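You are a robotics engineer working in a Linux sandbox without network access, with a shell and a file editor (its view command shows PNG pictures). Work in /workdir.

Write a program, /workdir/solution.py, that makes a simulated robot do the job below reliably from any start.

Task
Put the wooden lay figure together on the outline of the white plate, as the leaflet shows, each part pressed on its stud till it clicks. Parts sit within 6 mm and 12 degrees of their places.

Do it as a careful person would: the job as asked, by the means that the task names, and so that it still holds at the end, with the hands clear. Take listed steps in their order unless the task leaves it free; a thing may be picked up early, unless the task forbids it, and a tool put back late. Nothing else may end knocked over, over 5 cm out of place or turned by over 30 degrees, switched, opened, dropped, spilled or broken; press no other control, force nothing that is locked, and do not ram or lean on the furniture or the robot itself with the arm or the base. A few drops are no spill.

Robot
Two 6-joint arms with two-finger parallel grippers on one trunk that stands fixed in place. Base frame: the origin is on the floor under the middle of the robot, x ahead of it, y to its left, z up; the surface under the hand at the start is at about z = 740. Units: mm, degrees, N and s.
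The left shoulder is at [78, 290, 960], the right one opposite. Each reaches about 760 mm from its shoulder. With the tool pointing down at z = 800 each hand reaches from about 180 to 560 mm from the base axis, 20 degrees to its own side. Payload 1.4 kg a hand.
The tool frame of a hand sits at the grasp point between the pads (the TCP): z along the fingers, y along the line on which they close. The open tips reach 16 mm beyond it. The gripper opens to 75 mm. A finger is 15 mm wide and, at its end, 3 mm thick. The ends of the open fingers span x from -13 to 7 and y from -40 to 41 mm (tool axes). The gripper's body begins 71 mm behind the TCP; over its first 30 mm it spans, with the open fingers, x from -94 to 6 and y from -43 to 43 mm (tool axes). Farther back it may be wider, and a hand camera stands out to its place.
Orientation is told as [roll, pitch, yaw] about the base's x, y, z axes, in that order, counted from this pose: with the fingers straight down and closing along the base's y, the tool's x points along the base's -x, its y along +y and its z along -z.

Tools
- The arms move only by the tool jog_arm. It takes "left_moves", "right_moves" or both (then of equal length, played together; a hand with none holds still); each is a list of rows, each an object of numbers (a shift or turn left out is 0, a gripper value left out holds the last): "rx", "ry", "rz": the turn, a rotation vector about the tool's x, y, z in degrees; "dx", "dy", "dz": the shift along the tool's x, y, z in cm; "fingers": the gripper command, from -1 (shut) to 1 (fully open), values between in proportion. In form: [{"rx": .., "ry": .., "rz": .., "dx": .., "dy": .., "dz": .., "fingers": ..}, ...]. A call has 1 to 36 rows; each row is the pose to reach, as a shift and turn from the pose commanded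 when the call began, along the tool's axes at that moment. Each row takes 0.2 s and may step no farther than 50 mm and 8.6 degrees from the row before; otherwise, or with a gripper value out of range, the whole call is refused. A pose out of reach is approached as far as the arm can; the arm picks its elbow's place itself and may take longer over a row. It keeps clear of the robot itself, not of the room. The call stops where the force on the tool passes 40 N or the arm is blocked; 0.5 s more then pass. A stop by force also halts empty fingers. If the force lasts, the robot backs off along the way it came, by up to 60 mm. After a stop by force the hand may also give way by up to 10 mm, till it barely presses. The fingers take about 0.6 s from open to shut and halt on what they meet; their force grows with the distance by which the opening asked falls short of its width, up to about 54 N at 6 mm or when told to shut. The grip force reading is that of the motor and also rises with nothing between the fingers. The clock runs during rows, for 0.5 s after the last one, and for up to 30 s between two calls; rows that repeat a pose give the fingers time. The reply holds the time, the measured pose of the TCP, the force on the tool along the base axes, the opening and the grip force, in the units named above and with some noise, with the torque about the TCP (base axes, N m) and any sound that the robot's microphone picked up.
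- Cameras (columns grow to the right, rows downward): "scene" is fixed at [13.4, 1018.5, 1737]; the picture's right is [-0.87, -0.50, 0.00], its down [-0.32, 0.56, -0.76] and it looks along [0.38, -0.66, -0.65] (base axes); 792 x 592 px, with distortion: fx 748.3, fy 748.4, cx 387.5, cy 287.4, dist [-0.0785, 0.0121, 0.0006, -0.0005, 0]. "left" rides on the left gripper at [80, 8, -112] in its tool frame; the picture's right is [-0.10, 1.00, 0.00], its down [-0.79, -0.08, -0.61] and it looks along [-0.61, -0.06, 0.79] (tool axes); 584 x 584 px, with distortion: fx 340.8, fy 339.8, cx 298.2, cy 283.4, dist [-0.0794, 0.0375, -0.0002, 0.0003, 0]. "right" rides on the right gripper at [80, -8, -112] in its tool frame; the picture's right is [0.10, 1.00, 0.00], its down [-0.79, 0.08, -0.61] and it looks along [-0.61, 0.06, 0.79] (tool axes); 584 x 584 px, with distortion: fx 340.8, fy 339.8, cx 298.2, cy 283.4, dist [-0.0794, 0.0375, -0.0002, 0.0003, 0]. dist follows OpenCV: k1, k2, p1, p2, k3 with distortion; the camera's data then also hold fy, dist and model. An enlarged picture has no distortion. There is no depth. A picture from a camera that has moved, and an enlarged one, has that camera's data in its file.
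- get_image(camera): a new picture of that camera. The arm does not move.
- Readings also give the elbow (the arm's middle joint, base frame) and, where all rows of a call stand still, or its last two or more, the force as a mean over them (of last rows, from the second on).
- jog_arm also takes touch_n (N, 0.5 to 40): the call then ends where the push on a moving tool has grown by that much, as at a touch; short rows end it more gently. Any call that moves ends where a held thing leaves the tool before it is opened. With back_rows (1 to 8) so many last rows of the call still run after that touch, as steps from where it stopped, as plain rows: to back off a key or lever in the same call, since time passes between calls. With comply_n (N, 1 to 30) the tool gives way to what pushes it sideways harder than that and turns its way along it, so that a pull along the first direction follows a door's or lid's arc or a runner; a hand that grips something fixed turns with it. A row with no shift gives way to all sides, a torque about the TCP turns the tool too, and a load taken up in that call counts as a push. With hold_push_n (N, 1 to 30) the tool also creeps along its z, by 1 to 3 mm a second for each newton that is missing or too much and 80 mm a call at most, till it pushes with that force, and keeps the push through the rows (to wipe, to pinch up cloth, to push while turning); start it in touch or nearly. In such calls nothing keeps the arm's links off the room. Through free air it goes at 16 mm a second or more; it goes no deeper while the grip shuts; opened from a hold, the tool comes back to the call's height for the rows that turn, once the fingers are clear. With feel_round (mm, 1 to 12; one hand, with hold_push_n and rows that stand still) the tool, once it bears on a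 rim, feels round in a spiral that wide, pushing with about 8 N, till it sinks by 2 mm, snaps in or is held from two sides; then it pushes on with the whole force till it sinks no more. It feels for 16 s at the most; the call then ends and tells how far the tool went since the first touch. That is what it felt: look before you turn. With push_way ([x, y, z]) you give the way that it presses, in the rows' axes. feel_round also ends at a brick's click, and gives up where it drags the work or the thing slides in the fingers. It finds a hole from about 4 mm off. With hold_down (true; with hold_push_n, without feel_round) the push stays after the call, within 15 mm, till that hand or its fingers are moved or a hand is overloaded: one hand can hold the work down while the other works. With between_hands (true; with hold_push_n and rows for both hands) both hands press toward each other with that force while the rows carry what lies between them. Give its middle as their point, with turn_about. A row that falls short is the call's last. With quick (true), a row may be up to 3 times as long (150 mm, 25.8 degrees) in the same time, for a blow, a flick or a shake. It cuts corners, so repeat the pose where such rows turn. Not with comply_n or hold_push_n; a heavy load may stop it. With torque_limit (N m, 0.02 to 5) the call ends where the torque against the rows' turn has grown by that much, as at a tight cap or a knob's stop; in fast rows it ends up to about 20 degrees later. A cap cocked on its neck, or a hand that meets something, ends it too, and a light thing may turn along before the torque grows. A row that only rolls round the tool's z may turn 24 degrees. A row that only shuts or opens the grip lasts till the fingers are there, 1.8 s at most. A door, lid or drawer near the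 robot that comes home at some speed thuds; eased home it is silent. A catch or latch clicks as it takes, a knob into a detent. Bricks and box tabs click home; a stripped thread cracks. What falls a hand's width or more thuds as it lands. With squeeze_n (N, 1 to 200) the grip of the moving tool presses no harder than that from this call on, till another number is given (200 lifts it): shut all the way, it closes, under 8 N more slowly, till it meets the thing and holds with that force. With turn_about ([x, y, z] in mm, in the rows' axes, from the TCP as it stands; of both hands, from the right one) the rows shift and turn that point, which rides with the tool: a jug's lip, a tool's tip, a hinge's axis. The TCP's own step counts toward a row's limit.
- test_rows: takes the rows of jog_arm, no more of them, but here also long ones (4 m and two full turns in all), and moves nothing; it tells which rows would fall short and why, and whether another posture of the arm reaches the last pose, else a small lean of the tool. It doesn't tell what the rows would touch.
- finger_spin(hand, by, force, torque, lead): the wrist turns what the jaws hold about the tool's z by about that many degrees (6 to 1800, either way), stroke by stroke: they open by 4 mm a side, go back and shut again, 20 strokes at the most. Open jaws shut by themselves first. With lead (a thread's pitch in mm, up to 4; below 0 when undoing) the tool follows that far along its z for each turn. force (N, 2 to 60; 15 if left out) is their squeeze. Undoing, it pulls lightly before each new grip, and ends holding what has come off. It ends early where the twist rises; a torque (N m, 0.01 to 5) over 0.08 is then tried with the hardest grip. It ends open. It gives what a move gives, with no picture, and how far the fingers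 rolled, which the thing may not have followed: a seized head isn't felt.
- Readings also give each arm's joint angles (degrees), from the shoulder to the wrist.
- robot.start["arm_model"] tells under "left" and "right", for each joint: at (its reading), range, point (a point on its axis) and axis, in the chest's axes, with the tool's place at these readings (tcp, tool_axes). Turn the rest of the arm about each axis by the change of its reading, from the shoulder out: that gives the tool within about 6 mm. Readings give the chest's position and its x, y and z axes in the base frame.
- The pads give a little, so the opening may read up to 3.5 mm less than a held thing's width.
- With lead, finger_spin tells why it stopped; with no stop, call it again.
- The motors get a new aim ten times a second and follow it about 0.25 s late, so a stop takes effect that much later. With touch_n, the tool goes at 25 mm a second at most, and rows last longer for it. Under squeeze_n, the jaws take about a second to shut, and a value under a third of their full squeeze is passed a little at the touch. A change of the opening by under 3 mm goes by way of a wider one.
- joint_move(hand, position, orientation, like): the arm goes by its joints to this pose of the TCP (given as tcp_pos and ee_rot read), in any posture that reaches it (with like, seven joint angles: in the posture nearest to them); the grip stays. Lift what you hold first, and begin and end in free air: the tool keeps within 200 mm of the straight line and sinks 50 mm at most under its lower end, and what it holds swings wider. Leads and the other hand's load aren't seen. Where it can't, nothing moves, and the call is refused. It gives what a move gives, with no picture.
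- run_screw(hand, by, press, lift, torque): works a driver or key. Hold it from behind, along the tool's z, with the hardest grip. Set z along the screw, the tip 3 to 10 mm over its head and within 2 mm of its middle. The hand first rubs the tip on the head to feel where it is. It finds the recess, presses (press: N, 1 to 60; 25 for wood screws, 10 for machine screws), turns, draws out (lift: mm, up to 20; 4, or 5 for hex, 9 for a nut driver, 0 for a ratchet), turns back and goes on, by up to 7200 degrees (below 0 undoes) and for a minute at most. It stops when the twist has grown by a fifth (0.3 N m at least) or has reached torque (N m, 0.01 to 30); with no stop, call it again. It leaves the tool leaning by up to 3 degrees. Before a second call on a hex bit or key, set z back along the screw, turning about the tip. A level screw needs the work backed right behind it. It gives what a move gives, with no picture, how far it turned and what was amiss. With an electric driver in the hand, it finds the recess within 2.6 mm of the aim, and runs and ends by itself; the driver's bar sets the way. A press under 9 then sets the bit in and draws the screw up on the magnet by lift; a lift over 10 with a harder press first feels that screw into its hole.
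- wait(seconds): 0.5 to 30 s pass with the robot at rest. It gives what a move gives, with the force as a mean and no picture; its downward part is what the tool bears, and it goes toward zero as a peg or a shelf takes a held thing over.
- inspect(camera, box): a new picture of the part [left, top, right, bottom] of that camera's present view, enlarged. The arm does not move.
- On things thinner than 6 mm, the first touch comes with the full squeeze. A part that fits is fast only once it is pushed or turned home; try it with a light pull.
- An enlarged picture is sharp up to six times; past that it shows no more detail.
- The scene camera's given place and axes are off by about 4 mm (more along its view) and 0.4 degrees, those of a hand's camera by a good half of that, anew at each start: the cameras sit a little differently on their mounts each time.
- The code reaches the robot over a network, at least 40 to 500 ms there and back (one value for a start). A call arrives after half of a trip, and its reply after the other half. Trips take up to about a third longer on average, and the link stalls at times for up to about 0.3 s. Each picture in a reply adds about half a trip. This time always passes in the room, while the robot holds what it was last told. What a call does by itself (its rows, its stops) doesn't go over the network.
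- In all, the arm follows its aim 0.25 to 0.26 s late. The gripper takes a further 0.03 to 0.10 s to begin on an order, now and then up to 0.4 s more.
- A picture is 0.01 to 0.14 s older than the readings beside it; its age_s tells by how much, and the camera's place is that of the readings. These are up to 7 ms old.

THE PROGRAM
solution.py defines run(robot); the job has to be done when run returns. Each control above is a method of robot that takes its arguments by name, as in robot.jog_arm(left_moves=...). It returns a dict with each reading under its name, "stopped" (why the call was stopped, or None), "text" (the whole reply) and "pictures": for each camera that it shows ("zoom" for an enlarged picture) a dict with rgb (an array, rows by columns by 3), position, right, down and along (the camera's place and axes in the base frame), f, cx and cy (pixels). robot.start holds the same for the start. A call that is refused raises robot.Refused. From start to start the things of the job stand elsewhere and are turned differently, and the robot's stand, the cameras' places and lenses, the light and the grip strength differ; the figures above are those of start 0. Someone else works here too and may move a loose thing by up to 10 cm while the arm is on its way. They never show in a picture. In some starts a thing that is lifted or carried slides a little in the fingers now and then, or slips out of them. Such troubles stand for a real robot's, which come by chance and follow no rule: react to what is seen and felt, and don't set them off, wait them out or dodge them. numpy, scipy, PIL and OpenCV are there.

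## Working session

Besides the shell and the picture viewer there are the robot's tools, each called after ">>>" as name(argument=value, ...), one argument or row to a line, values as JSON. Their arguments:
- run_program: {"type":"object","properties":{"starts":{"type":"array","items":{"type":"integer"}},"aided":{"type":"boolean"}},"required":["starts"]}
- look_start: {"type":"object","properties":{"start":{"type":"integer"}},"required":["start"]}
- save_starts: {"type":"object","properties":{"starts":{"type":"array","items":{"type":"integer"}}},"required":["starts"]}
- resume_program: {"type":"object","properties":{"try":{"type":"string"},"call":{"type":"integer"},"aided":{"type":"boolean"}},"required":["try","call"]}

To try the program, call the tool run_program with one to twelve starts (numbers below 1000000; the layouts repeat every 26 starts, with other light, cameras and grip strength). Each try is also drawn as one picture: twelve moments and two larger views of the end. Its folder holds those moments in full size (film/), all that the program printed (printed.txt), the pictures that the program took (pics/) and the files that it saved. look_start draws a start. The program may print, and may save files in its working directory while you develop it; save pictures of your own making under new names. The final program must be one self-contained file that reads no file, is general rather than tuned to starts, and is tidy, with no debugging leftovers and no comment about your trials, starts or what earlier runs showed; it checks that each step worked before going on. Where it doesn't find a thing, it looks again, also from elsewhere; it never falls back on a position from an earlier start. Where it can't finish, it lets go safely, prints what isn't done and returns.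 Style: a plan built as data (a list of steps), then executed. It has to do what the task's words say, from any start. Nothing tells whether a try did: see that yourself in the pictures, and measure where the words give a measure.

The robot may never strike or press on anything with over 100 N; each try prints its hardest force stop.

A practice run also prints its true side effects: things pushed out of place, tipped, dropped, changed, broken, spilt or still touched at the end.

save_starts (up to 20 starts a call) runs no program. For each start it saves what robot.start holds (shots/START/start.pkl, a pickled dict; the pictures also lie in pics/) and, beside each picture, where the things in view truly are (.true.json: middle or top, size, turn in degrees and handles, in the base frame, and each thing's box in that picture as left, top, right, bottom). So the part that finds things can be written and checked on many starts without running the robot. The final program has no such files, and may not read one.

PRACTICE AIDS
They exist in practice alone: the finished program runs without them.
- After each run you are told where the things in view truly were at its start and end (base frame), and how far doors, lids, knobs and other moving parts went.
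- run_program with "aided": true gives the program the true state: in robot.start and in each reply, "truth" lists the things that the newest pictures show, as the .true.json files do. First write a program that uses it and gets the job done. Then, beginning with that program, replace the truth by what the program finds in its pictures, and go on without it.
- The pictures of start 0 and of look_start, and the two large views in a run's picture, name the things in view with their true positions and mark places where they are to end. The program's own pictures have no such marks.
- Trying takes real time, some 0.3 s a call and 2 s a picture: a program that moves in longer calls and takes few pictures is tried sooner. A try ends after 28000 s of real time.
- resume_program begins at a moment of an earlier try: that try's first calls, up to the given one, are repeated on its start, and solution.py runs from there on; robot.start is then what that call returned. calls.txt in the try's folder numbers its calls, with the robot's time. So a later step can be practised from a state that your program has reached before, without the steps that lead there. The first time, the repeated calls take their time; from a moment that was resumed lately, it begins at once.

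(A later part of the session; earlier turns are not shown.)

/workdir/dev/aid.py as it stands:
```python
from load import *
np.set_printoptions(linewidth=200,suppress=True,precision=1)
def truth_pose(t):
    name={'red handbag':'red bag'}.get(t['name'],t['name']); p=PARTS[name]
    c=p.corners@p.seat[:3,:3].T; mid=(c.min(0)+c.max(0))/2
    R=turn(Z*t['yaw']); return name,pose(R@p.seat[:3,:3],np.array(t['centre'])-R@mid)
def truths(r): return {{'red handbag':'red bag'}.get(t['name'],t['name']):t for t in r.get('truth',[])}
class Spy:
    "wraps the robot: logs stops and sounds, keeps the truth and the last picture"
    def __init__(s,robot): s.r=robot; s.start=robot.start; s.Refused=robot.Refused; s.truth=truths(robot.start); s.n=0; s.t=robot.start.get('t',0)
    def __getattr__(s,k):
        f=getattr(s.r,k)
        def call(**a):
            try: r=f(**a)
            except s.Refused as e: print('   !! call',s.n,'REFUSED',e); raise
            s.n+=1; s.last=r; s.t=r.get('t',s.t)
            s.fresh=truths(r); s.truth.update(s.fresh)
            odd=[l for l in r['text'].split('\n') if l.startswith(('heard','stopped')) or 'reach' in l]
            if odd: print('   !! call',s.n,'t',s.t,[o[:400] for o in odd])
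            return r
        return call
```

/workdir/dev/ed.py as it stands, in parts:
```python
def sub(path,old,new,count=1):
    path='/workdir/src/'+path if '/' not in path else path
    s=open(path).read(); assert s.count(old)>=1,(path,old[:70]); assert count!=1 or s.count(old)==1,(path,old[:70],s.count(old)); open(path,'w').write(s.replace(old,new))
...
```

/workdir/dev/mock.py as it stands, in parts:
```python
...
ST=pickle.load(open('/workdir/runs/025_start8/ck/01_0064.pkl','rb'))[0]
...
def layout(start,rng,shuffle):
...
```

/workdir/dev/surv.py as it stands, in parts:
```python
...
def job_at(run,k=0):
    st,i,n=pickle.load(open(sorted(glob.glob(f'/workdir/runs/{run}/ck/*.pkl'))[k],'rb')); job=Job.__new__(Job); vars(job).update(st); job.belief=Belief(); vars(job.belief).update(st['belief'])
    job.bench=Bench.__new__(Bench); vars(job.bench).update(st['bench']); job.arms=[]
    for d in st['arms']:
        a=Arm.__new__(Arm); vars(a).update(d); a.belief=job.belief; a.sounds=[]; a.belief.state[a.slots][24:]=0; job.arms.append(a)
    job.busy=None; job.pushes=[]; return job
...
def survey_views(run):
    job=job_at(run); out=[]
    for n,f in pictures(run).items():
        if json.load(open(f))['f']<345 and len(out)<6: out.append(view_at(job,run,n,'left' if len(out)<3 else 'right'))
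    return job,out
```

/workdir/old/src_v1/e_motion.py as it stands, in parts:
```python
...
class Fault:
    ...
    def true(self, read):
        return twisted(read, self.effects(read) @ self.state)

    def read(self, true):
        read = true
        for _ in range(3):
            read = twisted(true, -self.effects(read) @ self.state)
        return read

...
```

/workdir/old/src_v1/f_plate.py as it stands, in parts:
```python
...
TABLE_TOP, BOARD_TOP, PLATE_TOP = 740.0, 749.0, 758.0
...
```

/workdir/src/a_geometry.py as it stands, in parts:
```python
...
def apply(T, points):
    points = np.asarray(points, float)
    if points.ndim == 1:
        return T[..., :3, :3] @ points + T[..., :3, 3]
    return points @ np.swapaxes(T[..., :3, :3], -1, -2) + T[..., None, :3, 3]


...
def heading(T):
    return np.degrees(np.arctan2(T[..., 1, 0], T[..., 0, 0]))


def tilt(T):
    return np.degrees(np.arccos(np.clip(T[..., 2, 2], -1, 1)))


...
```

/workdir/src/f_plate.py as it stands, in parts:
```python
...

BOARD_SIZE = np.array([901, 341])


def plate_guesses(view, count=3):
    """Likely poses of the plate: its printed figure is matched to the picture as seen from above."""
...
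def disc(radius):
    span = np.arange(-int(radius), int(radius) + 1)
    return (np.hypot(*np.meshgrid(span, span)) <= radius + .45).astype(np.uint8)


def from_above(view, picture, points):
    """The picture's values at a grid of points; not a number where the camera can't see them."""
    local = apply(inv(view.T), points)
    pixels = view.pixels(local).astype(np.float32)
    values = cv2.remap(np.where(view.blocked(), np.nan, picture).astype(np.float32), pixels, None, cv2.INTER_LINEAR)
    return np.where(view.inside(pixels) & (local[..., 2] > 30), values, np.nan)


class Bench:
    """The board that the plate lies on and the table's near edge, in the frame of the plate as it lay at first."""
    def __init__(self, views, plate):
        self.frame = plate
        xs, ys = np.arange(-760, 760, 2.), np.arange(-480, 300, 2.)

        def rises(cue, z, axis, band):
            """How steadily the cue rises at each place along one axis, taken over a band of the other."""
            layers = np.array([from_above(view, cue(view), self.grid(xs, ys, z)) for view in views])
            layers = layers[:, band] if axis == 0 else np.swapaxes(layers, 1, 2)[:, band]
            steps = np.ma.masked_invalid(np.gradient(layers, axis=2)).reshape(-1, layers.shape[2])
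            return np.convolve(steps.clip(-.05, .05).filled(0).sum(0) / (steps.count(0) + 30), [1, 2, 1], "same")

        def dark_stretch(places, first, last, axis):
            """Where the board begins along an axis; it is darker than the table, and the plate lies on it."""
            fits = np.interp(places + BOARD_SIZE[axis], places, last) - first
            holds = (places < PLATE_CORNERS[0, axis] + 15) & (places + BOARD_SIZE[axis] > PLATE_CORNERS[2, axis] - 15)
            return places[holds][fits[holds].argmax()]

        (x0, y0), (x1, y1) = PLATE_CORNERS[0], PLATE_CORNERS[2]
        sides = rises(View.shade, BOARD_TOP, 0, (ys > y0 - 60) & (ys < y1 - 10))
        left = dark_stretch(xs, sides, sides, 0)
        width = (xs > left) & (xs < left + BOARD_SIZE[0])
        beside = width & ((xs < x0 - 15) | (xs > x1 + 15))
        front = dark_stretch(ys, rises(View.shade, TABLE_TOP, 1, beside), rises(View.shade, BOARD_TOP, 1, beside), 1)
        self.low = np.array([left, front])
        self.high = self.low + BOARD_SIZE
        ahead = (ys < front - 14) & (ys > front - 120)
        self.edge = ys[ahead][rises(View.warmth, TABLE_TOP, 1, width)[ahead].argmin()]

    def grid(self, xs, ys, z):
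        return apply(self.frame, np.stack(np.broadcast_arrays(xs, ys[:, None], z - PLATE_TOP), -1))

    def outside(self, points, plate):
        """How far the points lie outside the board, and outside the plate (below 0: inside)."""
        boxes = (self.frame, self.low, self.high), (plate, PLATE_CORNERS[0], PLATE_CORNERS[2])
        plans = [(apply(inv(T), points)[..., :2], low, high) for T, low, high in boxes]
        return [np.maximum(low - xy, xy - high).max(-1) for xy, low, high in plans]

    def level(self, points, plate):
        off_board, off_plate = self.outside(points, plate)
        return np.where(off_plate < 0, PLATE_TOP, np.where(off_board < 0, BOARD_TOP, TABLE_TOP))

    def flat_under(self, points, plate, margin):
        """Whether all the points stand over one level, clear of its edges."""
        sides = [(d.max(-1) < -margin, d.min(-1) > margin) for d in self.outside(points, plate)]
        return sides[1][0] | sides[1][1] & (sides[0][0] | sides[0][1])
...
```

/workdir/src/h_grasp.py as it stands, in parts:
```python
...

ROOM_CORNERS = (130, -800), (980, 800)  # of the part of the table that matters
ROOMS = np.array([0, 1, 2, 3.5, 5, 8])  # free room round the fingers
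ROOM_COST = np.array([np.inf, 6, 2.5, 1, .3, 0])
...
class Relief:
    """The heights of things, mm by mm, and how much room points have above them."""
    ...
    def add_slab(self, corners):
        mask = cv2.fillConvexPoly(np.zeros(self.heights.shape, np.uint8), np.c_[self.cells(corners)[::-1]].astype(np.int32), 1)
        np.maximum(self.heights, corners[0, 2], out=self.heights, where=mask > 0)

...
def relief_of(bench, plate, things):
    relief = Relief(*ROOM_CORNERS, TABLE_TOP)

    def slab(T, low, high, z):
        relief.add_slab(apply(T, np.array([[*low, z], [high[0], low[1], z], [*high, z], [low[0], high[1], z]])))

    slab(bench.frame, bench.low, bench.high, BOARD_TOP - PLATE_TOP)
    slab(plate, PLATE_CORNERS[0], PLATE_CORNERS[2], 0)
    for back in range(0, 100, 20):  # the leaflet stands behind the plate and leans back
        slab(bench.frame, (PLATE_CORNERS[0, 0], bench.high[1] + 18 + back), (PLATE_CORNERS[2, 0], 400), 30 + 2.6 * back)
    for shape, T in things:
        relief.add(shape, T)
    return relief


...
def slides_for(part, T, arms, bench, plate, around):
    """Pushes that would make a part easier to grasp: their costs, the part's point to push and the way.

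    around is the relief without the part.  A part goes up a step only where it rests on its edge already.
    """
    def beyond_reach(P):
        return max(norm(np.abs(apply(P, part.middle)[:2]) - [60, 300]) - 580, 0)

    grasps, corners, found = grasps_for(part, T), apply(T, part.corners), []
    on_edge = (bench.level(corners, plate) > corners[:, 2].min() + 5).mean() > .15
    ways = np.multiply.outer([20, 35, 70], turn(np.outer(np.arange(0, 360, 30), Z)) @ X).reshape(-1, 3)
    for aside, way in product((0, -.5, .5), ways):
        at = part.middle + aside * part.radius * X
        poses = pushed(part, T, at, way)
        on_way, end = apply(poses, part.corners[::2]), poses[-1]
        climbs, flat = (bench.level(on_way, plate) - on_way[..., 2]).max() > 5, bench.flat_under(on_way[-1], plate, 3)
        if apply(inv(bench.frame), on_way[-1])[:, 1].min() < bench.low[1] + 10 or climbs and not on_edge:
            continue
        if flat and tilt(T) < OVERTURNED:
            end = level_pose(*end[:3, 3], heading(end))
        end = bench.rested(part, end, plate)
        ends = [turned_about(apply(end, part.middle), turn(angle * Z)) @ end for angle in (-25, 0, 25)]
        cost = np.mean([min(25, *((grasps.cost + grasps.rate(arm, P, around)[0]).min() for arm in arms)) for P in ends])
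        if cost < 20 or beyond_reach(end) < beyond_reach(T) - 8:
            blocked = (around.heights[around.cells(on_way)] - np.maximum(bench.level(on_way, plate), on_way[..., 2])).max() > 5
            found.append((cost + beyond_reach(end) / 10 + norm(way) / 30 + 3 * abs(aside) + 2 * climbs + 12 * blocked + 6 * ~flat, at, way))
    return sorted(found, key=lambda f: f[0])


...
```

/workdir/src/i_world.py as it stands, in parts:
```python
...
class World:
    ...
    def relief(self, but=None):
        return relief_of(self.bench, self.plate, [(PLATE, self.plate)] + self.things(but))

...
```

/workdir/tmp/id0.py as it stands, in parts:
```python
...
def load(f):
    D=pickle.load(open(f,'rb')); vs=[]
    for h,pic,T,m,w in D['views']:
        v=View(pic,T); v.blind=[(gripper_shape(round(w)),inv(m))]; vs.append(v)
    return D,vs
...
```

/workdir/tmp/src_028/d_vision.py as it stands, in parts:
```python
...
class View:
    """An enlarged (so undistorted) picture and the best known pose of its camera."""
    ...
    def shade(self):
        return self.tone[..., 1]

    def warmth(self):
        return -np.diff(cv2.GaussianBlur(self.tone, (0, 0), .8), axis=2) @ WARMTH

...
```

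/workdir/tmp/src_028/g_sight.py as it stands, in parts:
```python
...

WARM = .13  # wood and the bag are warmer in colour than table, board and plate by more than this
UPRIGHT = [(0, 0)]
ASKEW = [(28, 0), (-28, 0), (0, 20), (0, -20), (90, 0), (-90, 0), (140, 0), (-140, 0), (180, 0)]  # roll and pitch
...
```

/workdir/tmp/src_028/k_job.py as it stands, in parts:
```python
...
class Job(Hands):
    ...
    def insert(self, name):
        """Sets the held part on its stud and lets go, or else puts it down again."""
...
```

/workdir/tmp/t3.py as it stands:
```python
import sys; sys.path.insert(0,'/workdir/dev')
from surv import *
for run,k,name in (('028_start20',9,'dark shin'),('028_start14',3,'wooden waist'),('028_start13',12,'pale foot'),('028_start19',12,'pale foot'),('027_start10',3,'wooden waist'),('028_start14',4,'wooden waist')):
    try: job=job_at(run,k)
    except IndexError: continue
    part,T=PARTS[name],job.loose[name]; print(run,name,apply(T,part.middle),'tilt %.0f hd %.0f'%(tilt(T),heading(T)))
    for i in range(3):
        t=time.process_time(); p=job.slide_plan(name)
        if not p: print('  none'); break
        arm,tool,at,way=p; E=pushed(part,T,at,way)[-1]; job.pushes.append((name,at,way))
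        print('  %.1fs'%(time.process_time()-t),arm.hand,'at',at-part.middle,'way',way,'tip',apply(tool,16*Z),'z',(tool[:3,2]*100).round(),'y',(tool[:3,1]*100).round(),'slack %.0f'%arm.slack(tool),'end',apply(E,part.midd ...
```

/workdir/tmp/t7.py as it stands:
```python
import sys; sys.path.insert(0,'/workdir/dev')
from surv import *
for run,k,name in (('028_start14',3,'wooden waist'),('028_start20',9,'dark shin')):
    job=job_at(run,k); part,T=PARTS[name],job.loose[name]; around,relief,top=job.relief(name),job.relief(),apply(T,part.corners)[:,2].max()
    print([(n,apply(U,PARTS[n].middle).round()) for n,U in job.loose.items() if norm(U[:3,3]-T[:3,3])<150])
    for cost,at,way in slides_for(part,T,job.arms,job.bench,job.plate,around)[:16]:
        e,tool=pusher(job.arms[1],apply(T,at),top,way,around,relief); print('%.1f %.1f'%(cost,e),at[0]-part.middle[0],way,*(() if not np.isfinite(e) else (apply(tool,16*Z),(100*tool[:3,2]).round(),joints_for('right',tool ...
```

View /workdir/tmp/m.png

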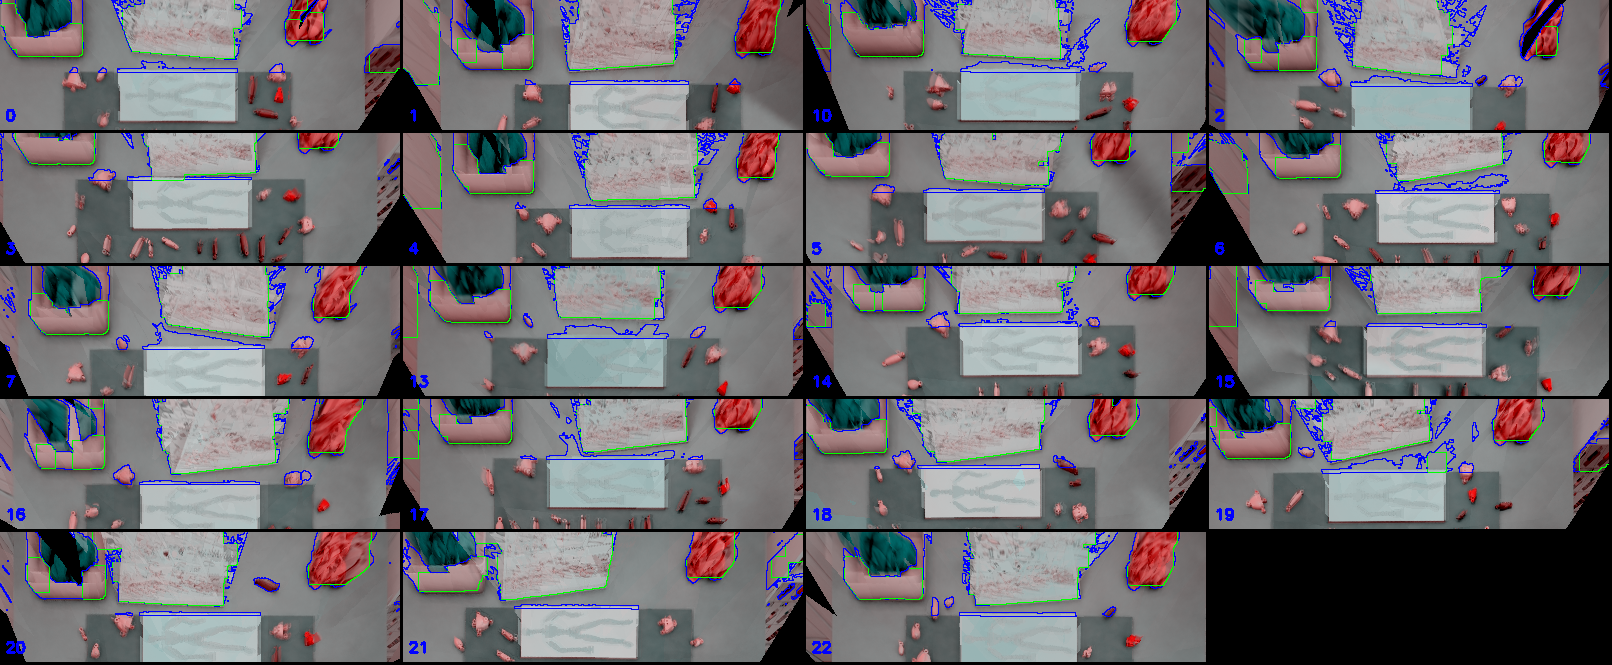

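```bash
cd /workdir; cat dev/ed.py; python - <<'E'
import sys; sys.path.insert(0,'/workdir/dev')
from ed import *
import re
def sub2(f,a,b):
    p='/workdir/src/'+f; s=open(p).read(); assert s.count(a)==1,(f,a,s.count(a)); open(p,'w').write(s.replace(a,b))
sub2('h_grasp.py','''ROOM_CORNERS = (130, -800), (980, 800)  # of the part of the table that matters
''','')
sub2('f_plate.py','''BOARD_SIZE = np.array([901, 341])
''','''BOARD_SIZE = np.array([901, 341])
ROOM_CORNERS = (130, -800), (982, 800)  # of the part of the table that matters
WARM = .13  # wood and the bag are warmer in colour than table, board and plate by more than this
''')
sub2('g_sight.py','''WARM = .13  # wood and the bag are warmer in colour than table, board and plate by more than this
''','')
sub2('f_plate.py','''        self.edge = ys[ahead][rises(View.warmth, TABLE_TOP, 1, width)[ahead].argmin()]
''','''        self.edge = ys[ahead][rises(View.warmth, TABLE_TOP, 1, width)[ahead].argmin()]
        self.backdrop = self.heights_behind(views)

    def heights_behind(self, views):
        """The heights, mm by mm, of the table and of the big things behind the board; they rise as the leaflet leans."""
        cell = 4
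        grid = np.stack([*np.meshgrid(*(np.arange(*ends, cell) + cell / 2 for ends in zip(*ROOM_CORNERS)))], -1)
        grid = np.dstack([grid, np.full(grid.shape[:2], TABLE_TOP)])
        off_board, behind = self.outside(grid, self.frame)[0], apply(inv(self.frame), grid)[..., 1] > PLATE_CORNERS[2, 1] + 12
        table, layers = (off_board > 10) & (off_board < 70) & ~behind, []
        for view in views:
            cues = [np.ma.masked_invalid(from_above(view, cue, grid)) for cue in (view.shade() / .2, view.warmth() / WARM)]
            layers.append(np.ma.maximum(*(cue - np.ma.median(cue[table]) for cue in cues)))
        odd = cv2.morphologyEx(((np.ma.median(layers, 0).filled(0) > 1) & behind).astype(np.uint8), cv2.MORPH_CLOSE, disc(1))
        big = cv2.dilate(cv2.morphologyEx(odd, cv2.MORPH_OPEN, np.ones((15, 19))), disc(2))
        depth = cell * np.maximum.accumulate(big, 1).cumsum(1, float)
        return np.kron(TABLE_TOP + np.minimum(2.6 * depth + 20 * (depth > 0), 300), np.ones((cell, cell))).astype(np.float32)
''')
sub2('h_grasp.py','''    relief = Relief(*ROOM_CORNERS, TABLE_TOP)

    def slab(T, low, high, z):
        relief.add_slab(apply(T, np.array([[*low, z], [high[0], low[1], z], [*high, z], [low[0], high[1], z]])))

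    slab(bench.frame, bench.low, bench.high, BOARD_TOP - PLATE_TOP)
    slab(plate, PLATE_CORNERS[0], PLATE_CORNERS[2], 0)
    for back in range(0, 100, 20):  # the leaflet stands behind the plate and leans back
        slab(bench.frame, (PLATE_CORNERS[0, 0], bench.high[1] + 18 + back), (PLATE_CORNERS[2, 0], 400), 30 + 2.6 * back)
''','''    relief = Relief(*ROOM_CORNERS, bench.backdrop)
    for T, low, high, z in ((bench.frame, bench.low, bench.high, BOARD_TOP - PLATE_TOP), (plate, *PLATE_CORNERS[::2], 0)):
        relief.add_slab(apply(T, np.array([[*low, z], [high[0], low[1], z], [*high, z], [low[0], high[1], z]])))
''')
sub2('h_grasp.py','''    on_edge = (bench.level(corners, plate) > corners[:, 2].min() + 5).mean() > .15
''','''    levels = bench.level(corners, plate)
    on_edge = ((levels > levels.min()) & (np.abs(bench.outside(corners, plate)).min(0) > 2) & (corners[:, 2] > levels - 4)).any()
''')
E
cat >> dev/surv.py <<'E'
def job_new(run,k):
    job0,views=survey_views(run); job=job_at(run,k); job.bench=Bench(views,job0.bench.frame); return job
E
sed -i 's/job_at(run,k)/job_new(run,k)/' tmp/t3.py tmp/t7.py; python tmp/t3.py; python tmp/t7.py; cat dev/mock.py
```

```text
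def sub(path,old,new,count=1):
    path='/workdir/src/'+path if '/' not in path else path
    s=open(path).read(); assert s.count(old)>=1,(path,old[:70]); assert count!=1 or s.count(old)==1,(path,old[:70],s.count(old)); open(path,'w').write(s.replace(old,new))
def between(path,a,b,new):
    path='/workdir/src/'+path if '/' not in path else path
    s=open(path).read(); assert s.count(a)==1,(path,a,s.count(a)); i=s.index(a); j=s.index(b,i+1) if b else len(s); open(path,'w').write(s[:i]+new+s[j:])
028_start20 dark shin [ 757.1 -267.1  752. ] tilt 0 hd 64
  0.7s right at [-24.8   0.    0. ] way [-70.   0.   0.] tip [ 785.2 -289.4  751.5] z [ 79. -20. -57.] y [ 56. -14.  82.] slack 12 end [ 699.7 -281.4  752. ] 19
  0.7s right at [-24.8   0.    0. ] way [-35.   60.6   0. ] tip [ 764.2 -320.6  746.3] z [ 82.   1. -57.] y [57.  1. 82.] slack 18 end [ 736.  -229.2  752. ] -1
  0.6s right at [-24.8   0.    0. ] way [-70.   0.   0.] tip [ 785.2 -289.4  751.5] z [ 79. -20. -57.] y [ 56. -14.  82.] slack 12 end [ 699.7 -281.4  752. ] 19
028_start14 wooden waist [ 738.4 -351.1  755.1] tilt 34 hd -106
  0.8s right at [0. 0. 0.] way [-70.   0.   0.] tip [ 765.4 -351.1  755.3] z [ 82.  -6. -57.] y [57. -4. 82.] slack 14 end [ 668.4 -351.1  755.1] -106
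  0.6s right at [13.9  0.   0. ] way [-70.   0.   0.] tip [ 764.5 -364.2  755.3] z [ 82.  -8. -57.] y [-57.   5. -82.] slack 13 end [ 678.1 -362.7  755.1] -174
  0.8s right at [-13.9   0.    0. ] way [-70.   0.   0.] tip [ 766.2 -338.1  755.3] z [ 82.  -5. -57.] y [57. -3. 82.] slack 14 end [ 685.4 -341.2  755.1] -13
028_start13 pale foot [752.8 295.5 748.7] tilt 1 hd -137
  0.8s left at [12.7  0.   0. ] way [-30.3  17.5   0. ] tip [766.9 273.4 746.7] z [ 77.  -1. -64.] y [64. -1. 77.] slack 13 end [725.8 302.8 748.7] 173
  0.8s left at [0. 0. 0.] way [-35.   0.   0.] tip [785.8 295.5 747.3] z [ 82.  -1. -57.] y [-57.   0. -82.] slack 9 end [717.8 295.5 748.7] -137
  0.9s left at [0. 0. 0.] way [-35.   60.6   0. ] tip [767.8 269.6 746.2] z [ 74. -20. -64.] y [ 62. -17.  77.] slack 19 end [717.8 356.2 748.7] -137
028_start19 pale foot [751.5 404.  748.9] tilt 1 hd -83
  0.6s left at [-12.7   0.    0. ] way [-60.6 -35.    0. ] tip [773.2 430.1 749.4] z [ 74.  34. -57.] y [-52. -24. -82.] slack 13 end [701.3 385.7 748.9] 19
  0.6s left at [0. 0. 0.] way [-60.6 -35.    0. ] tip [777.4 419.  748.2] z [ 75.  33. -57.] y [-53. -23. -82.] slack 11 end [690.8 369.  748.9] -83
  0.6s left at [12.7  0.   0. ] way [-60.6 -35.    0. ] tip [784.2 409.4 748.2] z [ 81. -11. -57.] y [57. -7. 82.] slack 7 end [703.  363.4 748.9] -146
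027_start10 wooden waist [ 692.2 -359.3  754.5] tilt 28 hd 76
  0.7s right at [13.9  0.   0. ] way [-60.6 -35.    0. ] tip [ 706.  -340.   754.6] z [ 57.  -4. -82.] y [-82.   6. -57.] slack 20 end [ 648.7 -380.8  754.5] -179
  0.8s right at [0. 0. 0.] way [-35.  -60.6   0. ] tip [ 707.2 -333.3  754.6] z [ 57.  -5. -82.] y [82. -8. 57.] slack 20 end [ 657.2 -419.9  754.5] 76
  1.1s right at [13.9  0.   0. ] way [-60.6 -35.    0. ] tip [ 706.  -340.   754.6] z [ 57.  -4. -82.] y [-82.   6. -57.] slack 20 end [ 648.7 -380.8  754.5] -179
[('wooden waist', array([ 738., -351.,  755.]))]
12.0 3.9 0.0 [-70.   0.   0.] [ 765.4 -351.1  755.3] [ 82.  -6. -57.] (array([-8.6, 76.5, 55.5, -6.9, 86.5, 87.5]), np.float64(482.32876227707783))
12.5 4.2 13.853646650224618 [-70.   0.   0.] [ 764.5 -364.2  755.3] [ 82.  -8. -57.] (array([ -0.6,  76.7,  55.1,  -6.7,  93.9, -87.2]), np.float64(482.96595334083094))
12.9 3.8 0.0 [-60.6  35.    0. ] [ 761.8 -364.6  756.1] [ 82.  -6. -57.] (array([ -1. ,  75.4,  57.6,  -8. ,  92.7, -88.1]), np.float64(479.00825508860424))
13.7 4.0 0.0 [-60.6 -35.    0. ] [ 764.3 -336.1  755.4] [ 82.  -6. -57.] (array([  1.9,  76.3,  55.8,  -6.9,  95.1, -86.4]), np.float64(481.97310806713665))
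13.8 3.8 -13.853646650224618 [-70.   0.   0.] [ 766.2 -338.1  755.3] [ 82.  -5. -57.] (array([-7.6, 76.5, 55.5, -6.9, 86.4, 87.5]), np.float64(482.37904543423105))
14.4 3.0 13.853646650224618 [-60.6  35.    0. ] [ 744.9 -370.2  755.1] [ 76.  -7. -64.] (array([-10.5,  72.6,  59.3,  -1.8,  86.1,  86.7]), np.float64(476.1073379354095))
15.5 3.6 13.853646650224618 [-60.6 -35.    0. ] [ 760.5 -349.2  755.6] [ 82.  -8. -57.] (array([-8.2, 74.7, 59.2, -8.9, 87.7, 88.4]), np.float64(476.1930212142501))
15.5 3.4 -13.853646650224618 [-60.6 -35.    0. ] [ 760.4 -327.6  756. ] [ 82.  -5. -57.] (array([  2.6,  74.9,  58.7,  -8.5,  94.7, -86.7]), np.float64(477.1395178121531))
15.6 3.4 -13.853646650224618 [-60.6  35.    0. ] [ 760.4 -348.6  755.6] [ 82.  -5. -57.] (array([-8.7, 75.2, 58.1, -8.2, 85.5, 86.8]), np.float64(478.133037292545))
16.4 3.9 0.0 [-35.   0.   0.] [ 765.4 -351.1  755.3] [ 82.  -6. -57.] (array([-8.6, 76.5, 55.5, -6.9, 86.5, 87.5]), np.float64(482.32876227707783))
17.3 3.4 0.0 [-35.   60.6   0. ] [ 748.9 -369.3  755.9] [ 82.  -6. -57.] (array([-10.8,  72.9,  63.1, -10.8,  84.7,  86.3]), np.float64(469.2009002469924))
17.9 3.8 0.0 [-30.3  17.5   0. ] [ 761.8 -364.6  756.1] [ 82.  -6. -57.] (array([ -1. ,  75.4,  57.6,  -8. ,  92.7, -88.1]), np.float64(479.00825508860424))
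18.4 4.0 0.0 [-30.3 -17.5   0. ] [ 764.3 -336.1  755.4] [ 82.  -6. -57.] (array([  1.9,  76.3,  55.8,  -6.9,  95.1, -86.4]), np.float64(481.97310806713665))
19.7 3.8 0.0 [-35.  -60.6   0. ] [ 757.9 -317.4  755.3] [ 82.  -6. -57.] (array([  3.9,  74.9,  59. ,  -8.6,  96.7, -85.3]), np.float64(476.58790925113385))
25.3 3.1 13.853646650224618 [-35.   60.6   0. ] [ 743.5 -379.8  755.1] [ 76.  -7. -64.] (array([-11.5,  72.7,  59. ,  -1.6,  85.3,  86.1]), np.float64(476.6118472909555))
26.7 4.1 13.853646650224618 [-35.  -60.6   0. ] [ 758.5 -322.6  756. ] [ 82.  -8. -57.] (array([  3.6,  75.2,  58.1,  -7.9,  97.4, -84.8]), np.float64(478.1552349095172))
[('dark shin', array([ 757., -267.,  752.]))]
13.0 5.8 -24.81516470269592 [-70.   0.   0.] [ 785.2 -289.4  751.5] [ 79. -20. -57.] (array([  0.4,  80.3,  48. ,  -2.4, 101.9,  98.5]), np.float64(493.4151230953652))
14.6 4.2 -24.81516470269592 [-60.6  35.    0. ] [ 777.4 -307.4  750.8] [ 79. -20. -57.] (array([ -1.4,  78. ,  53.4,  -5.6, 100.4,  97.4]), np.float64(485.76050234381233))
16.4 8.2 -24.81516470269592 [-60.6 -35.    0. ] [ 787.8 -265.4  752.3] [ 79. -20. -57.] (array([  2.8,  81.4,  45.4,  -0.6, 103.8,  99.9]), np.float64(496.74746123768097))
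18.6 3.7 -24.81516470269592 [-35.   60.6   0. ] [ 764.2 -320.6  746.3] [ 82.   1. -57.] (array([-6.9, 77.9, 54.7, -7.4, 83.7, 85.5]), np.float64(483.7028720493751))
18.6 7.7 0.0 [-70.   0.   0.] [ 787.1 -267.1  752.5] [ 80. -17. -57.] (array([  2.2,  81.1,  46.1,  -1.3, 101.8,  98.4]), np.float64(495.8151789000325))
19.8 4.2 -24.81516470269592 [-30.3  17.5   0. ] [ 777.4 -307.4  750.8] [ 79. -20. -57.] (array([ -1.4,  78. ,  53.4,  -5.6, 100.4,  97.4]), np.float64(485.76050234381233))
19.8 5.9 0.0 [-60.6  35.    0. ] [ 785.7 -283.6  751.5] [ 80. -17. -57.] (array([  0.5,  80.6,  47.5,  -2.4, 100.5,  97.4]), np.float64(494.0148522994148))
21.3 3.6 24.815164702695924 [ -0. -70.   0.] [ 767.9 -220.8  749. ] [ 82.   6. -57.] (array([ 2.4, 78.5, 52.8, -6.3, 88.3, 88.8]), np.float64(486.59047355488013))
23.1 5.8 -24.81516470269592 [-35.   0.   0.] [ 785.2 -289.4  751.5] [ 79. -20. -57.] (array([  0.4,  80.3,  48. ,  -2.4, 101.9,  98.5]), np.float64(493.4151230953652))
24.1 8.2 -24.81516470269592 [-30.3 -17.5   0. ] [ 787.8 -265.4  752.3] [ 79. -20. -57.] (array([  2.8,  81.4,  45.4,  -0.6, 103.8,  99.9]), np.float64(496.74746123768097))
24.3 7.7 0.0 [-35.   0.   0.] [ 787.1 -267.1  752.5] [ 80. -17. -57.] (array([  2.2,  81.1,  46.1,  -1.3, 101.8,  98.4]), np.float64(495.8151789000325))
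24.7 4.5 0.0 [-35.   60.6   0. ] [ 779.6 -306.   750.5] [ 80. -17. -57.] (array([-1.8, 78.8, 51.7, -5. , 98.6, 96.1]), np.float64(488.21433402228934))
25.4 6.7 24.815164702695924 [-70.   0.   0.] [ 788.9 -244.8  750.9] [ 77.  27. -57.] (array([  4.7,  82.6,  43.3,   0. ,  77.9, -98.6]), np.float64(499.2030442253306))
25.5 5.4 -24.81516470269592 [-20.   0.   0.] [ 773.2 -289.4  751.8] [ 77.   1. -64.] (array([ -3.4,  79.3,  48.5,   2.3,  86.7, 105.2]), np.float64(492.7726839857305))
25.7 3.5 -24.81516470269592 [-17.3  10.    0. ] [ 767.  -301.4  750.9] [ 77.   1. -64.] (array([ -4.7,  77.7,  52.1,   0.3,  85.8, 104.4]), np.float64(487.58067135038146))
25.9 3.7 -24.81516470269592 [-17.5  30.3   0. ] [ 764.2 -320.6  746.3] [ 82.   1. -57.] (array([-6.9, 77.9, 54.7, -7.4, 83.7, 85.5]), np.float64(483.7028720493751))
import sys,json,io,contextlib; sys.path.insert(0,'/workdir/dev')
from aid import *
import traceback
ST=pickle.load(open('/workdir/runs/025_start8/ck/01_0064.pkl','rb'))[0]
START=pickle.load(open('/workdir/shots/8/start.pkl','rb'))
class Mock:
    class Refused(Exception): pass
    def __init__(s): s.start=START; s.T={h:read_tool(START,h) for h in SIDE}; s.w={h:75. for h in SIDE}; s.n=0; s.say=''; s.job=None; s.hits=[]; s.expect=0
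    def jog_arm(s,**k):
        s.n+=1
        for h in SIDE:
            rows=k.get(h+'_moves')
            if not rows: continue
            assert 1<=len(rows)<=36
            T0=last=s.T[h]; arm=s.job.arms[h=='right']
            for r in rows:
                T=T0@pose(turn([r['rx'],r['ry'],r['rz']]),np.array([r['dx'],r['dy'],r['dz']])*10); d,a=gap(last,T); last=T
                if d>50 or a>8.6: raise s.Refused('row too long %.0f %.0f'%(d,a))
                if 'fingers' in r: s.w[h]=max((r['fingers']+1)*37.5,s.expect)
                if arm.slack(T)<-2: s.hits.append((s.n,'limit',h,round(float(arm.slack(T))),CTX()))
            s.T[h]=T
        r=dict(stopped=None,text='heard: '+s.say); s.say=''
        for h in SIDE: r|={h+'_tcp_pos':s.T[h][:3,3],h+'_ee_rot':Rotation.from_matrix(s.T[h][:3,:3]@DOWN).as_euler('xyz',True),h+'_width':s.w[h],h+'_wrist_force':[0,0,0]}
        return r
def CTX(): return '/'.join(f.name for f in traceback.extract_stack() if f.filename.endswith(('job.py','hands.py','world.py')))[-50:]
class V:
    def search(s,g,T,*a,**k): return Fit(T,.9,100,0)
def look(s,box=None): s.robot.n+=1; return V()
Arm.look=look
World.sight_plate=lambda *a,**k:True
World.refit=lambda s,v,n,T,r:T
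World.refit_load=lambda *a:True
World.spots_in=lambda *a:[]
Job.refit_placed=lambda *a:True
def search(s,n,near):
    T=s.loose[n]; EV.append('search %s %s>%s'%(n,apply(T,PARTS[n].middle)[:2].round(),near[:2].round())); T=shifted(T,near-apply(T,PARTS[n].middle)); s.loose[n]=s.bench.rested(PARTS[n],T,s.plate)
World.search=search
EV=[]; RNG=[None]
def wrap(cls,name,before):
    f=getattr(cls,name)
    def g(s,*a,**k): before(s,*a,**k); return f(s,*a,**k)
    setattr(cls,name,g)
def b_grip(s,o,**k): s.robot.expect=sys._getframe(2).f_locals['grasp'].width-2 if o==0 else 0
wrap(Arm,'grip',b_grip)
def b_press(s,n,f):
    s.robot.expect=0
    if not s.clicked(n) or n in s.popped:
        s.popped.discard(n); s.sounds.append('snap')
        if PARTS[n].kind in('chest','upper arm','waist') and 'wooden chest' in s.placed and RNG[0].random()<.3:
            o=[k for k in('wooden waist','wooden chest') if k!=n and k not in s.popped][:1]; s.popped|=set(o); s.sounds+=['pop']*len(o)
wrap(Job,'press',b_press)
def b_turn(s,j,a):
    EV.append('turn %s %.1f'%(j,a))
    if j not in s.popped and s.clicked(j): s.popped.add(j); s.sounds.append('pop')
wrap(Job,'turn_joint',b_turn)
wrap(Job,'hand_over',lambda s,g:EV.append('handover '+s.load.part.name))
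wrap(Job,'unload',lambda s:EV.append('unload'))
wrap(Job,'put_down',lambda s,*a:EV.append('down'))
Setback.__init__=lambda e,*a:(Exception.__init__(e,*a),EV.append('SETBACK %s'%e))[0]; PLAN=BUILDING+CLOSING
def layout(start,rng,shuffle):
    th={}
    for f in glob.glob('/workdir/shots/%d/pics/*.true.json'%start): th|=truths({'truth':json.load(open(f))['things']})
    P=pickle.load(open('/workdir/tmp/plates.pkl','rb'))[start]; plate=level_pose(*P[:2,3],PLATE_TOP,-90+rng.normal(0,.3))
    b=Bench.__new__(Bench); vars(b).update(ST['bench']); b.frame=plate
    for n in PARTS:
        if n not in th: th[n]=dict(name=n,centre=[*apply(plate,[rng.uniform(-430,450),rng.uniform(-290,-130),0])[:2],758],tilt=0,yaw=rng.uniform(0,360))
    slots=np.array([th[n]['centre'][:2] for n in PARTS if n in th])
    loose={}; names=[n for n in PARTS if n in th]; order=rng.permutation(len(names)) if shuffle else range(len(names))
    for n,k in sorted(zip(names,order),key=lambda x:-PARTS[x[0]].radius):
        p=PARTS[n]
        for i in range(200):
            roll=rng.choice([90,-90,180,150]) if p.radius<55 and p.kind not in('chest','pelvis') and rng.random()<(.04 if shuffle else 0) or not shuffle and th[n]['tilt']>45 else 0
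            R=turn(Z*(rng.uniform(0,360) if shuffle else heading(truth_pose(th[n])[1])))@turn(roll*X); T=pose(R,np.r_[slots[k]+rng.normal(0,i/3,2),760]-R@p.middle); T=b.rested(p,T,plate); c=apply(T,p.corners[::4])
            if c[:,0].min()>225 and b.outside(c,plate)[1].min()>3 and all(norm(c[:,None,:2]-apply(U,PARTS[m].corners[::4])[:,:2],axis=2).min()>12 for m,U in loose.items()): break
        loose[n]=T
    return plate,b,loose
def one(start,seed):
    rng=RNG[0]=np.random.default_rng(seed*100+start); EV.clear(); robot=Mock(); job=robot.job=Job(robot); job.belief.state[:]=0; job.popped=set(); t0=time.process_time()
    plate,job.bench,job.loose=layout(start,rng,seed>0); job.belief.place_plate(plate)
    if len(job.loose)<18: return print(start,'only',len(job.loose))
    for a in job.arms: job.park(a)
    for step,*args in PLAN[1:]:

        if step=='check_figure':
            j=rng.choice(list(PARTS)); job.move_limb(j,job.placed[j]@pose(turn(Z*min(14,np.degrees(7/max(PARTS[j].middle[0],20) if 'wooden' not in j else .04)))))
        try: r=job.attempt(step,*args)
        except Exception: r=traceback.format_exc()[-700:]
        if r: EV.append('GAVE UP %s %s %s'%(step,args,r)); break
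    print(start,seed,'calls',robot.n,'cpu %.0f'%(time.process_time()-t0),'mem',__import__('resource').getrusage(0).ru_maxrss//1024,'downs',EV.count('down'),[e for e in EV if e!='down'],sorted(robot.hits,key=lambda h:h[3])[:3],flush=True)
if __name__=='__main__':
    for a in sys.argv[1:]: one(*map(int,a.split(':')))
```

```bash
cd /workdir; python - <<'E'
s=open('dev/mock.py').read()
s=s.replace("vars(b).update(ST['bench']); b.frame=plate","b.low=np.array([-442.,-238]); b.high=b.low+BOARD_SIZE; b.edge=-278; b.backdrop=TABLE_TOP; b.frame=plate")
open('dev/mock.py','w').write(s)
E
(python dev/mock.py 3:1 9:0 2:0 > tmp/mock1.txt 2>&1 &) ; python dev/mock.py 9:2 10:0 2:3 > tmp/mock2.txt 2>&1; sleep 10; cat tmp/mock1.txt tmp/mock2.txt; cat dev/drive.py; cat solution.py
```

```text
3 1 calls 912 cpu 39 mem 262 downs 16 ['handover dark forearm', 'search pale shin [766. 380.]>[718. 366.]', 'search pale shin [718. 366.]>[648. 366.]'] []
9 0 calls 434 cpu 20 mem 262 downs 10 ['SETBACK there is no way to grasp the dark foot', 'SETBACK there is no way to grasp the dark foot', 'SETBACK there is no way to grasp the dark foot', 'SETBACK there is no way to grasp the dark foot', "GAVE UP assemble ['dark foot'] there is no way to grasp the dark foot"] []
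2 0 calls 765 cpu 28 mem 262 downs 10 ['turn dark shin -9.8'] []
9 2 calls 851 cpu 36 mem 246 downs 13 ['search pale foot [736. 400.]>[706. 382.]', 'handover pale hand', 'turn dark upper arm -13.0'] []
10 0 calls 874 cpu 28 mem 246 downs 10 ['turn pale forearm -14.0'] []
2 3 calls 908 cpu 35 mem 247 downs 14 ['handover dark upper arm', 'turn pale upper arm -13.0'] []
from aid import *
import aid, traceback, functools, sys, resource
CLOCK=[time.time()]; JOB=[None]; PIC=[0]
def log(*a): print('[%d %4.0f]'%(JOB[0].robot.n if JOB[0] else 0,time.time()-CLOCK[0]),*a,flush=True)
def wrap(cls,name,after=None,before=None):
    f=getattr(cls,name)
    @functools.wraps(f)
    def g(s,*a,**k):
        if before: before(s,*a,**k)
        r=f(s,*a,**k)
        if after: after(s,r,*a,**k)
        return r
    setattr(cls,name,g)
def keep(view,items,name):
    PIC[0]+=1; os.makedirs('dbg',exist_ok=True); cv2.imwrite('dbg/%04d_%s.jpg'%(JOB[0].robot.n,name.replace(' ','_')),overlay(view,items),[1,88])
    nm=lambda sh:getattr(sh,'name','plate' if sh is PLATE else 'gripper')
    with open('fits.pkl','ab') as f: pickle.dump(dict(n=JOB[0].robot.n,tag=name,f=view.f,centre=view.centre,cam=view.T,width=JOB[0].busy and JOB[0].busy.width,blind=[(nm(a),b) for a,b in view.blind],
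        group=[(nm(a),b) for a,b in items[0][0]],T=items[0][1],others=[(nm(a),b) for a,b in (items[0][2] if len(items[0])>2 else [])],png=cv2.imencode('.jpg',view.rgb[:,:,::-1],[1,97])[1]),f)
LAST={}
wrap(View,'fit',lambda s,r,*a,**k:LAST.setdefault('fits',[]).append(r))
def best():
    f=max(LAST.pop('fits',[Fit(I4,0,0,0)]),key=lambda f:f.share); return '%.2f/%.0f'%(f.share,f.seen)
def clear(*a,**k): LAST.pop('fits',None)
def b_sight(s,arm,view,*a,**k): clear(); LAST['rel']=inv(s.plate)@arm.tool
def a_sight(s,r,arm,view,*a,**k):
    log('   sight',arm.hand[0],r,best(),twist_between(LAST['rel'],inv(s.plate)@arm.tool))
    if not r or k.get('bare_first'): keep(view,[([(PLATE,I4)]+[(PARTS[n],T) for n,T in s.placed.items()],s.plate)],'sight')
wrap(World,'sight_plate',a_sight,b_sight)
def a_refit(s,r,view,name,T,*a):
    log('   refit',name,best(),None if r is None else twist_between(T,r)); keep(view,[([(PARTS[name],I4)],T if r is None else r)],'refit_'+name)
wrap(World,'refit',a_refit,clear)
def b_load(s,*a,**k): clear(); LAST['G']=s.load.tool
def a_load(s,r,arm,view,*a):
    log('   load',r,best(),twist_between(I4,LAST['G']@inv(s.load.tool))); b=view.blind.pop(); keep(view,[([(s.load.part,I4)],view.T@b[1])],'load_'+s.load.part.name); view.blind.append(b)
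wrap(World,'refit_load',a_load,b_load)
def b_pl(s,view,name,*a): clear(); LAST['P']=s.placed[name]
def a_pl(s,r,view,name,*a):
    d=twist_between(LAST['P'],s.placed[name])[2:5]; log('   placed',name,r,best(),d,'off',np.array(s.off_outline(name)))
    if not r or abs(d).max()>1.2: keep(view,[([(PARTS[name],I4)],s.plate@s.placed[name],s.things(name))],'placed_'+name)
wrap(Job,'refit_placed',a_pl,b_pl)
def a_study(s,r,spot,names):
    o=sorted(r,key=lambda k:-r[k].score); log('   study',spot.round(),[(k,round(float(r[k].share),2),round(float(r[k].score),2),int(tilt(r[k].T))) for k in o[:2]])
wrap(World,'study',a_study)
def a_plan(s,r,name,later=None):
    arm,g,o,lim=r; T=s.loose[name]; tip=apply(g.T,[1.2,0,16])
    log(' plan',name,arm.hand,'at',T[:3,3].round(),'tilt %.0f'%tilt(T),'tip',tip,'lean %.0f'%np.degrees(np.arcsin(-g.T[2,0])),'w %.1f open %.1f cost %.1f'%(g.width,o,g.cost),'slack %.0f'%arm.slack(T@g.T),'direct' if lim else 'staged')
wrap(Job,'pick_plan',a_plan)
wrap(Job,'put_down_plan',lambda s,r,*a,**k:log('   spot cost %.1f'%r[0],None if r[1] is None else r[1][:3,3].round()))
wrap(Job,'seating',lambda s,r,name:log('   seating',np.array(r)))
wrap(Job,'insert',lambda s,r,name,*a:log(' inserted',name,name in s.placed,'open',s.open_joints(),'of',len(s.placed)),lambda s,name,*a:log(' insert',name,s.busy.hand,'slack %.0f'%s.busy.slack(s.plate@s.seat_of(name)@s.load.tool)))
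RNG=np.random.default_rng()
def b_press(s,name,force): LAST['press']=[]; LAST['s0']=len(s.sounds); LAST['new']=not s.clicked(name)
def a_press(s,r,name,force): log(' pressed',name,s.busy.hand,'style',1,'new' if LAST['new'] else 'again','limit',force,'heard','+'.join(s.sounds[LAST['s0']:]) or '-','open',s.open_joints(),'steps',LAST.pop('press'))
wrap(Job,'press',a_press,b_press)
def b_nudge(s,by,**k): LAST['z0']=s.read[2,3]; LAST['f0']=s.force[2]
wrap(Arm,'nudge',lambda s,r,by,**k:'press' in LAST and LAST['press'].append(('%.1f '%LAST['f0'] if not LAST['press'] else '')+'%.1f/%.1f/%.1f'%(-by[2],LAST['z0']-s.read[2,3],s.force[2])),b_nudge)
wrap(World,'search',None,lambda s,name,near:log(' SEARCH',name,near.round()))
wrap(Arm,'grip',lambda s,r,o,**k:log('   grip %.1f -> %.1f'%(o,s.width),s.force,'aim',twist_between(s.read,s.aim)))
def a_seat(s,r,arm,n):
    mouth=EYE_BOTTOM*Z*bool(PARTS[n].parent); S=s.plate@s.seat_of(n); T=s.load.at(arm)
    log('     EYE',apply(T,mouth)-apply(S,mouth),'turn',twist_between(S,T)[:3]@S[:3,:3],'F',arm.force,r)
wrap(Job,'look_at_seat',a_seat)
wrap(Job,'hand_over',lambda s,r,g:log(' handed over'),lambda s,g:log(' HANDOVER',s.load.part.name))
wrap(Job,'slide',lambda s,r,n,arm,tool,at,way:log(' SLID',n,LAST['from'].round(),'to',apply(s.loose[n],PARTS[n].middle).round(),'tilt %.0f hd %.0f'%(tilt(s.loose[n]),heading(s.loose[n])),'at',at,'way',way,'tip',apply(tool,16*Z),'z',(100*tool[:3,2]).round()),lambda s,n,*a:LAST.update({'from':apply(s.loose[n],PARTS[n].middle)}))
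wrap(Job,'unload',None,lambda s:log(' UNLOAD'))
wrap(Job,'turn_joint',lambda s,r,n,a:log(' turned',n,s.off_outline(n),'heading off %.1f'%wrapped(heading(s.placed[n])-heading(PARTS[n].seat))),lambda s,n,a:log(' TURN JOINT',n,'by %.1f'%a,s.off_outline(n),'heading off %.1f'%wrapped(heading(s.placed[n])-heading(PARTS[n].seat))))
wrap(Job,'measure_figure',lambda s,r,n:log(' figure: unseen',r,'off',np.array([s.off_outline(n)[0] for n in s.placed])))
NOTES=[]
def noted(e,*a): Exception.__init__(e,*a); log('SETBACK',e); NOTES.append('%d %s'%(JOB[0].robot.n,e))
Setback.__init__=noted; PLAN=BUILDING+CLOSING
wrap(Arm,'find_fingers',lambda s,r:log('   fingers',r,best(),(s.mount@inv(s.camera))[:3,3]),clear)
class Late(Exception): pass
def late(*a,**k):
    if time.time()-CLOCK[0]>LAST['cap']: raise Late()
wrap(World,'travel',None,late)
def twist_test(s,joint,angle):
    if not LAST.get(joint): LAST[joint]=1; s.turn_joint(joint,angle); s.fasten(joint)
    s.straighten()
Job.twist_test=twist_test
def checkpoint(job,i):
    robot=job.robot; job.robot=None
    for a in job.arms: a.robot=None; a.reply=None
    os.makedirs('ck',exist_ok=True)
    st=dict(vars(job)); st['belief']=vars(job.belief); st['bench']=job.bench and vars(job.bench); st['busy']=job.busy and job.arms.index(job.busy)
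    st['arms']=[{k:v for k,v in vars(a).items() if k not in('belief','sounds')} for a in job.arms]; st['load']=None
    pickle.dump((st,i,robot.n),open('ck/%02d_%04d.pkl'%(i,robot.n),'wb'))
    job.robot=robot
    for a in job.arms: a.robot=robot
def restore(robot,path):
    st,i,n=pickle.load(open(path,'rb')); job=Job.__new__(Job); vars(job).update(st); job.robot=robot; robot.n=n
    job.belief=Belief(); vars(job.belief).update(st['belief'])
    job.bench=Bench.__new__(Bench); vars(job.bench).update(st['bench']); job.arms=[]
    r=robot.wait(seconds=.5)
    for d in st['arms']:
        a=Arm.__new__(Arm); vars(a).update(d); a.robot,a.belief,a.sounds=robot,job.belief,job.sounds; a.take(r); job.arms.append(a)
    job.busy=None if st['busy'] is None else job.arms[st['busy']]; job.load=st['load'] and (PARTS[st['load'][0]],st['load'][1])
    return job,i
def drive(robot,resume=None,stop=None,plan=None,style=None,cap=75):
    robot=Spy(robot); CLOCK[0]=time.time(); out=open('log.txt','w'); real=sys.stdout; sys.stdout=out; notes=NOTES; notes.clear(); LAST['cap']=60*cap; LAST['style']=style
    job,first=restore(robot,resume) if resume else (Job(robot),0); JOB[0]=job
    try:
        for i,(step,*args) in list(enumerate(plan or PLAN))[first:stop]:
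            if i: checkpoint(job,i)
            log('STEP',i,step,args)
            if job.attempt(step,*args): notes.append('GAVE UP'); [job.attempt(*c) for c in CLOSING if (step,) not in CLOSING]; break
    except Late: notes.append('LATE')
    except Exception: traceback.print_exc(file=out); notes.append(traceback.format_exc()[-300:])
    out.flush(); sys.stdout=real
    off=np.array([job.off_outline(n) for n in job.placed] or [[0,0]]).max(0)
    print('step %d placed %d open %d snaps %d pops %d off %.1f mm %.1f deg calls %d real %.0f cpu %.0f mem %d'%(i,len(job.placed),job.open_joints(),job.sounds.count('snap'),job.sounds.count('pop'),*off,robot.n,time.time()-CLOCK[0],time.process_time(),resource.getrusage(0).ru_maxrss//1024),*notes[:8],sep=' | ')
    return job
import sys; sys.path.insert(0,'/workdir/dev')
from drive import *
def run(robot): drive(robot,cap=75)
```

```bash
cd /workdir; cat > tmp/t10.py <<'E'
import sys; sys.path.insert(0,'/workdir/dev')
from mock import *
rng=np.random.default_rng(9); plate,b,loose=layout(9,rng,False)
for n,T in loose.items(): print(n,apply(T,PARTS[n].middle).round(),apply(inv(plate)@T,PARTS[n].middle).round(),'%.0f %.0f'%(tilt(T),heading(T)))
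th={}
for f in glob.glob('/workdir/shots/9/pics/*.true.json'): th|=truths({'truth':json.load(open(f))['things']})
print(th.get('dark foot'))
E
python tmp/t10.py
```

```text
wooden chest [612. 360. 760.] [-316.   33.    2.] 0 0
dark thigh [ 350. -119.  759.] [ 164. -227.    1.] 0 50
pale thigh [587. 456. 759.] [-412.    8.    1.] 0 164
pale shin [375. 263. 758.] [-218. -203.    0.] 0 126
dark shin [ 419. -289.  758.] [ 334. -157.    0.] 0 65
wooden pelvis [ 620. -386.  759.] [430.  44.   1.] 0 61
dark upper arm [ 511. -275.  758.] [320. -65.   0.] 0 130
pale upper arm [337. 364. 758.] [-319. -242.    0.] 0 -120
pale forearm [442. -19. 758.] [  64. -135.   -1.] 0 105
dark forearm [ 324. -301.  756.] [ 346. -252.   -2.] 90 60
red bag [ 433. -155.  757.] [ 200. -144.   -1.] 0 -50
wooden head [575. 563. 751.] [-519.   -5.   -7.] 0 18
pale hand [402. 195. 757.] [-150. -176.   -1.] 0 -180
wooden waist [ 609. -243.  758.] [287.  33.   0.] 0 97
dark foot [329. -26. 748.] [  71. -248.  -10.] 0 96
pale foot [736. 400. 750.] [-356.  157.   -8.] 150 -121
dark hand [345. 251. 757.] [-206. -233.   -1.] 0 -65
wooden neck [478. 344. 758.] [-299. -101.   -0.] 0 -14
{'name': 'dark foot', 'centre': [329.0, -26.0, 748.0], 'size': [47.0, 25.0, 16.0], 'yaw': 80.0, 'tilt': 0, 'foot_top_z': [740.0, 756.0], 'box': [50, 129, 101, 156]}
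```

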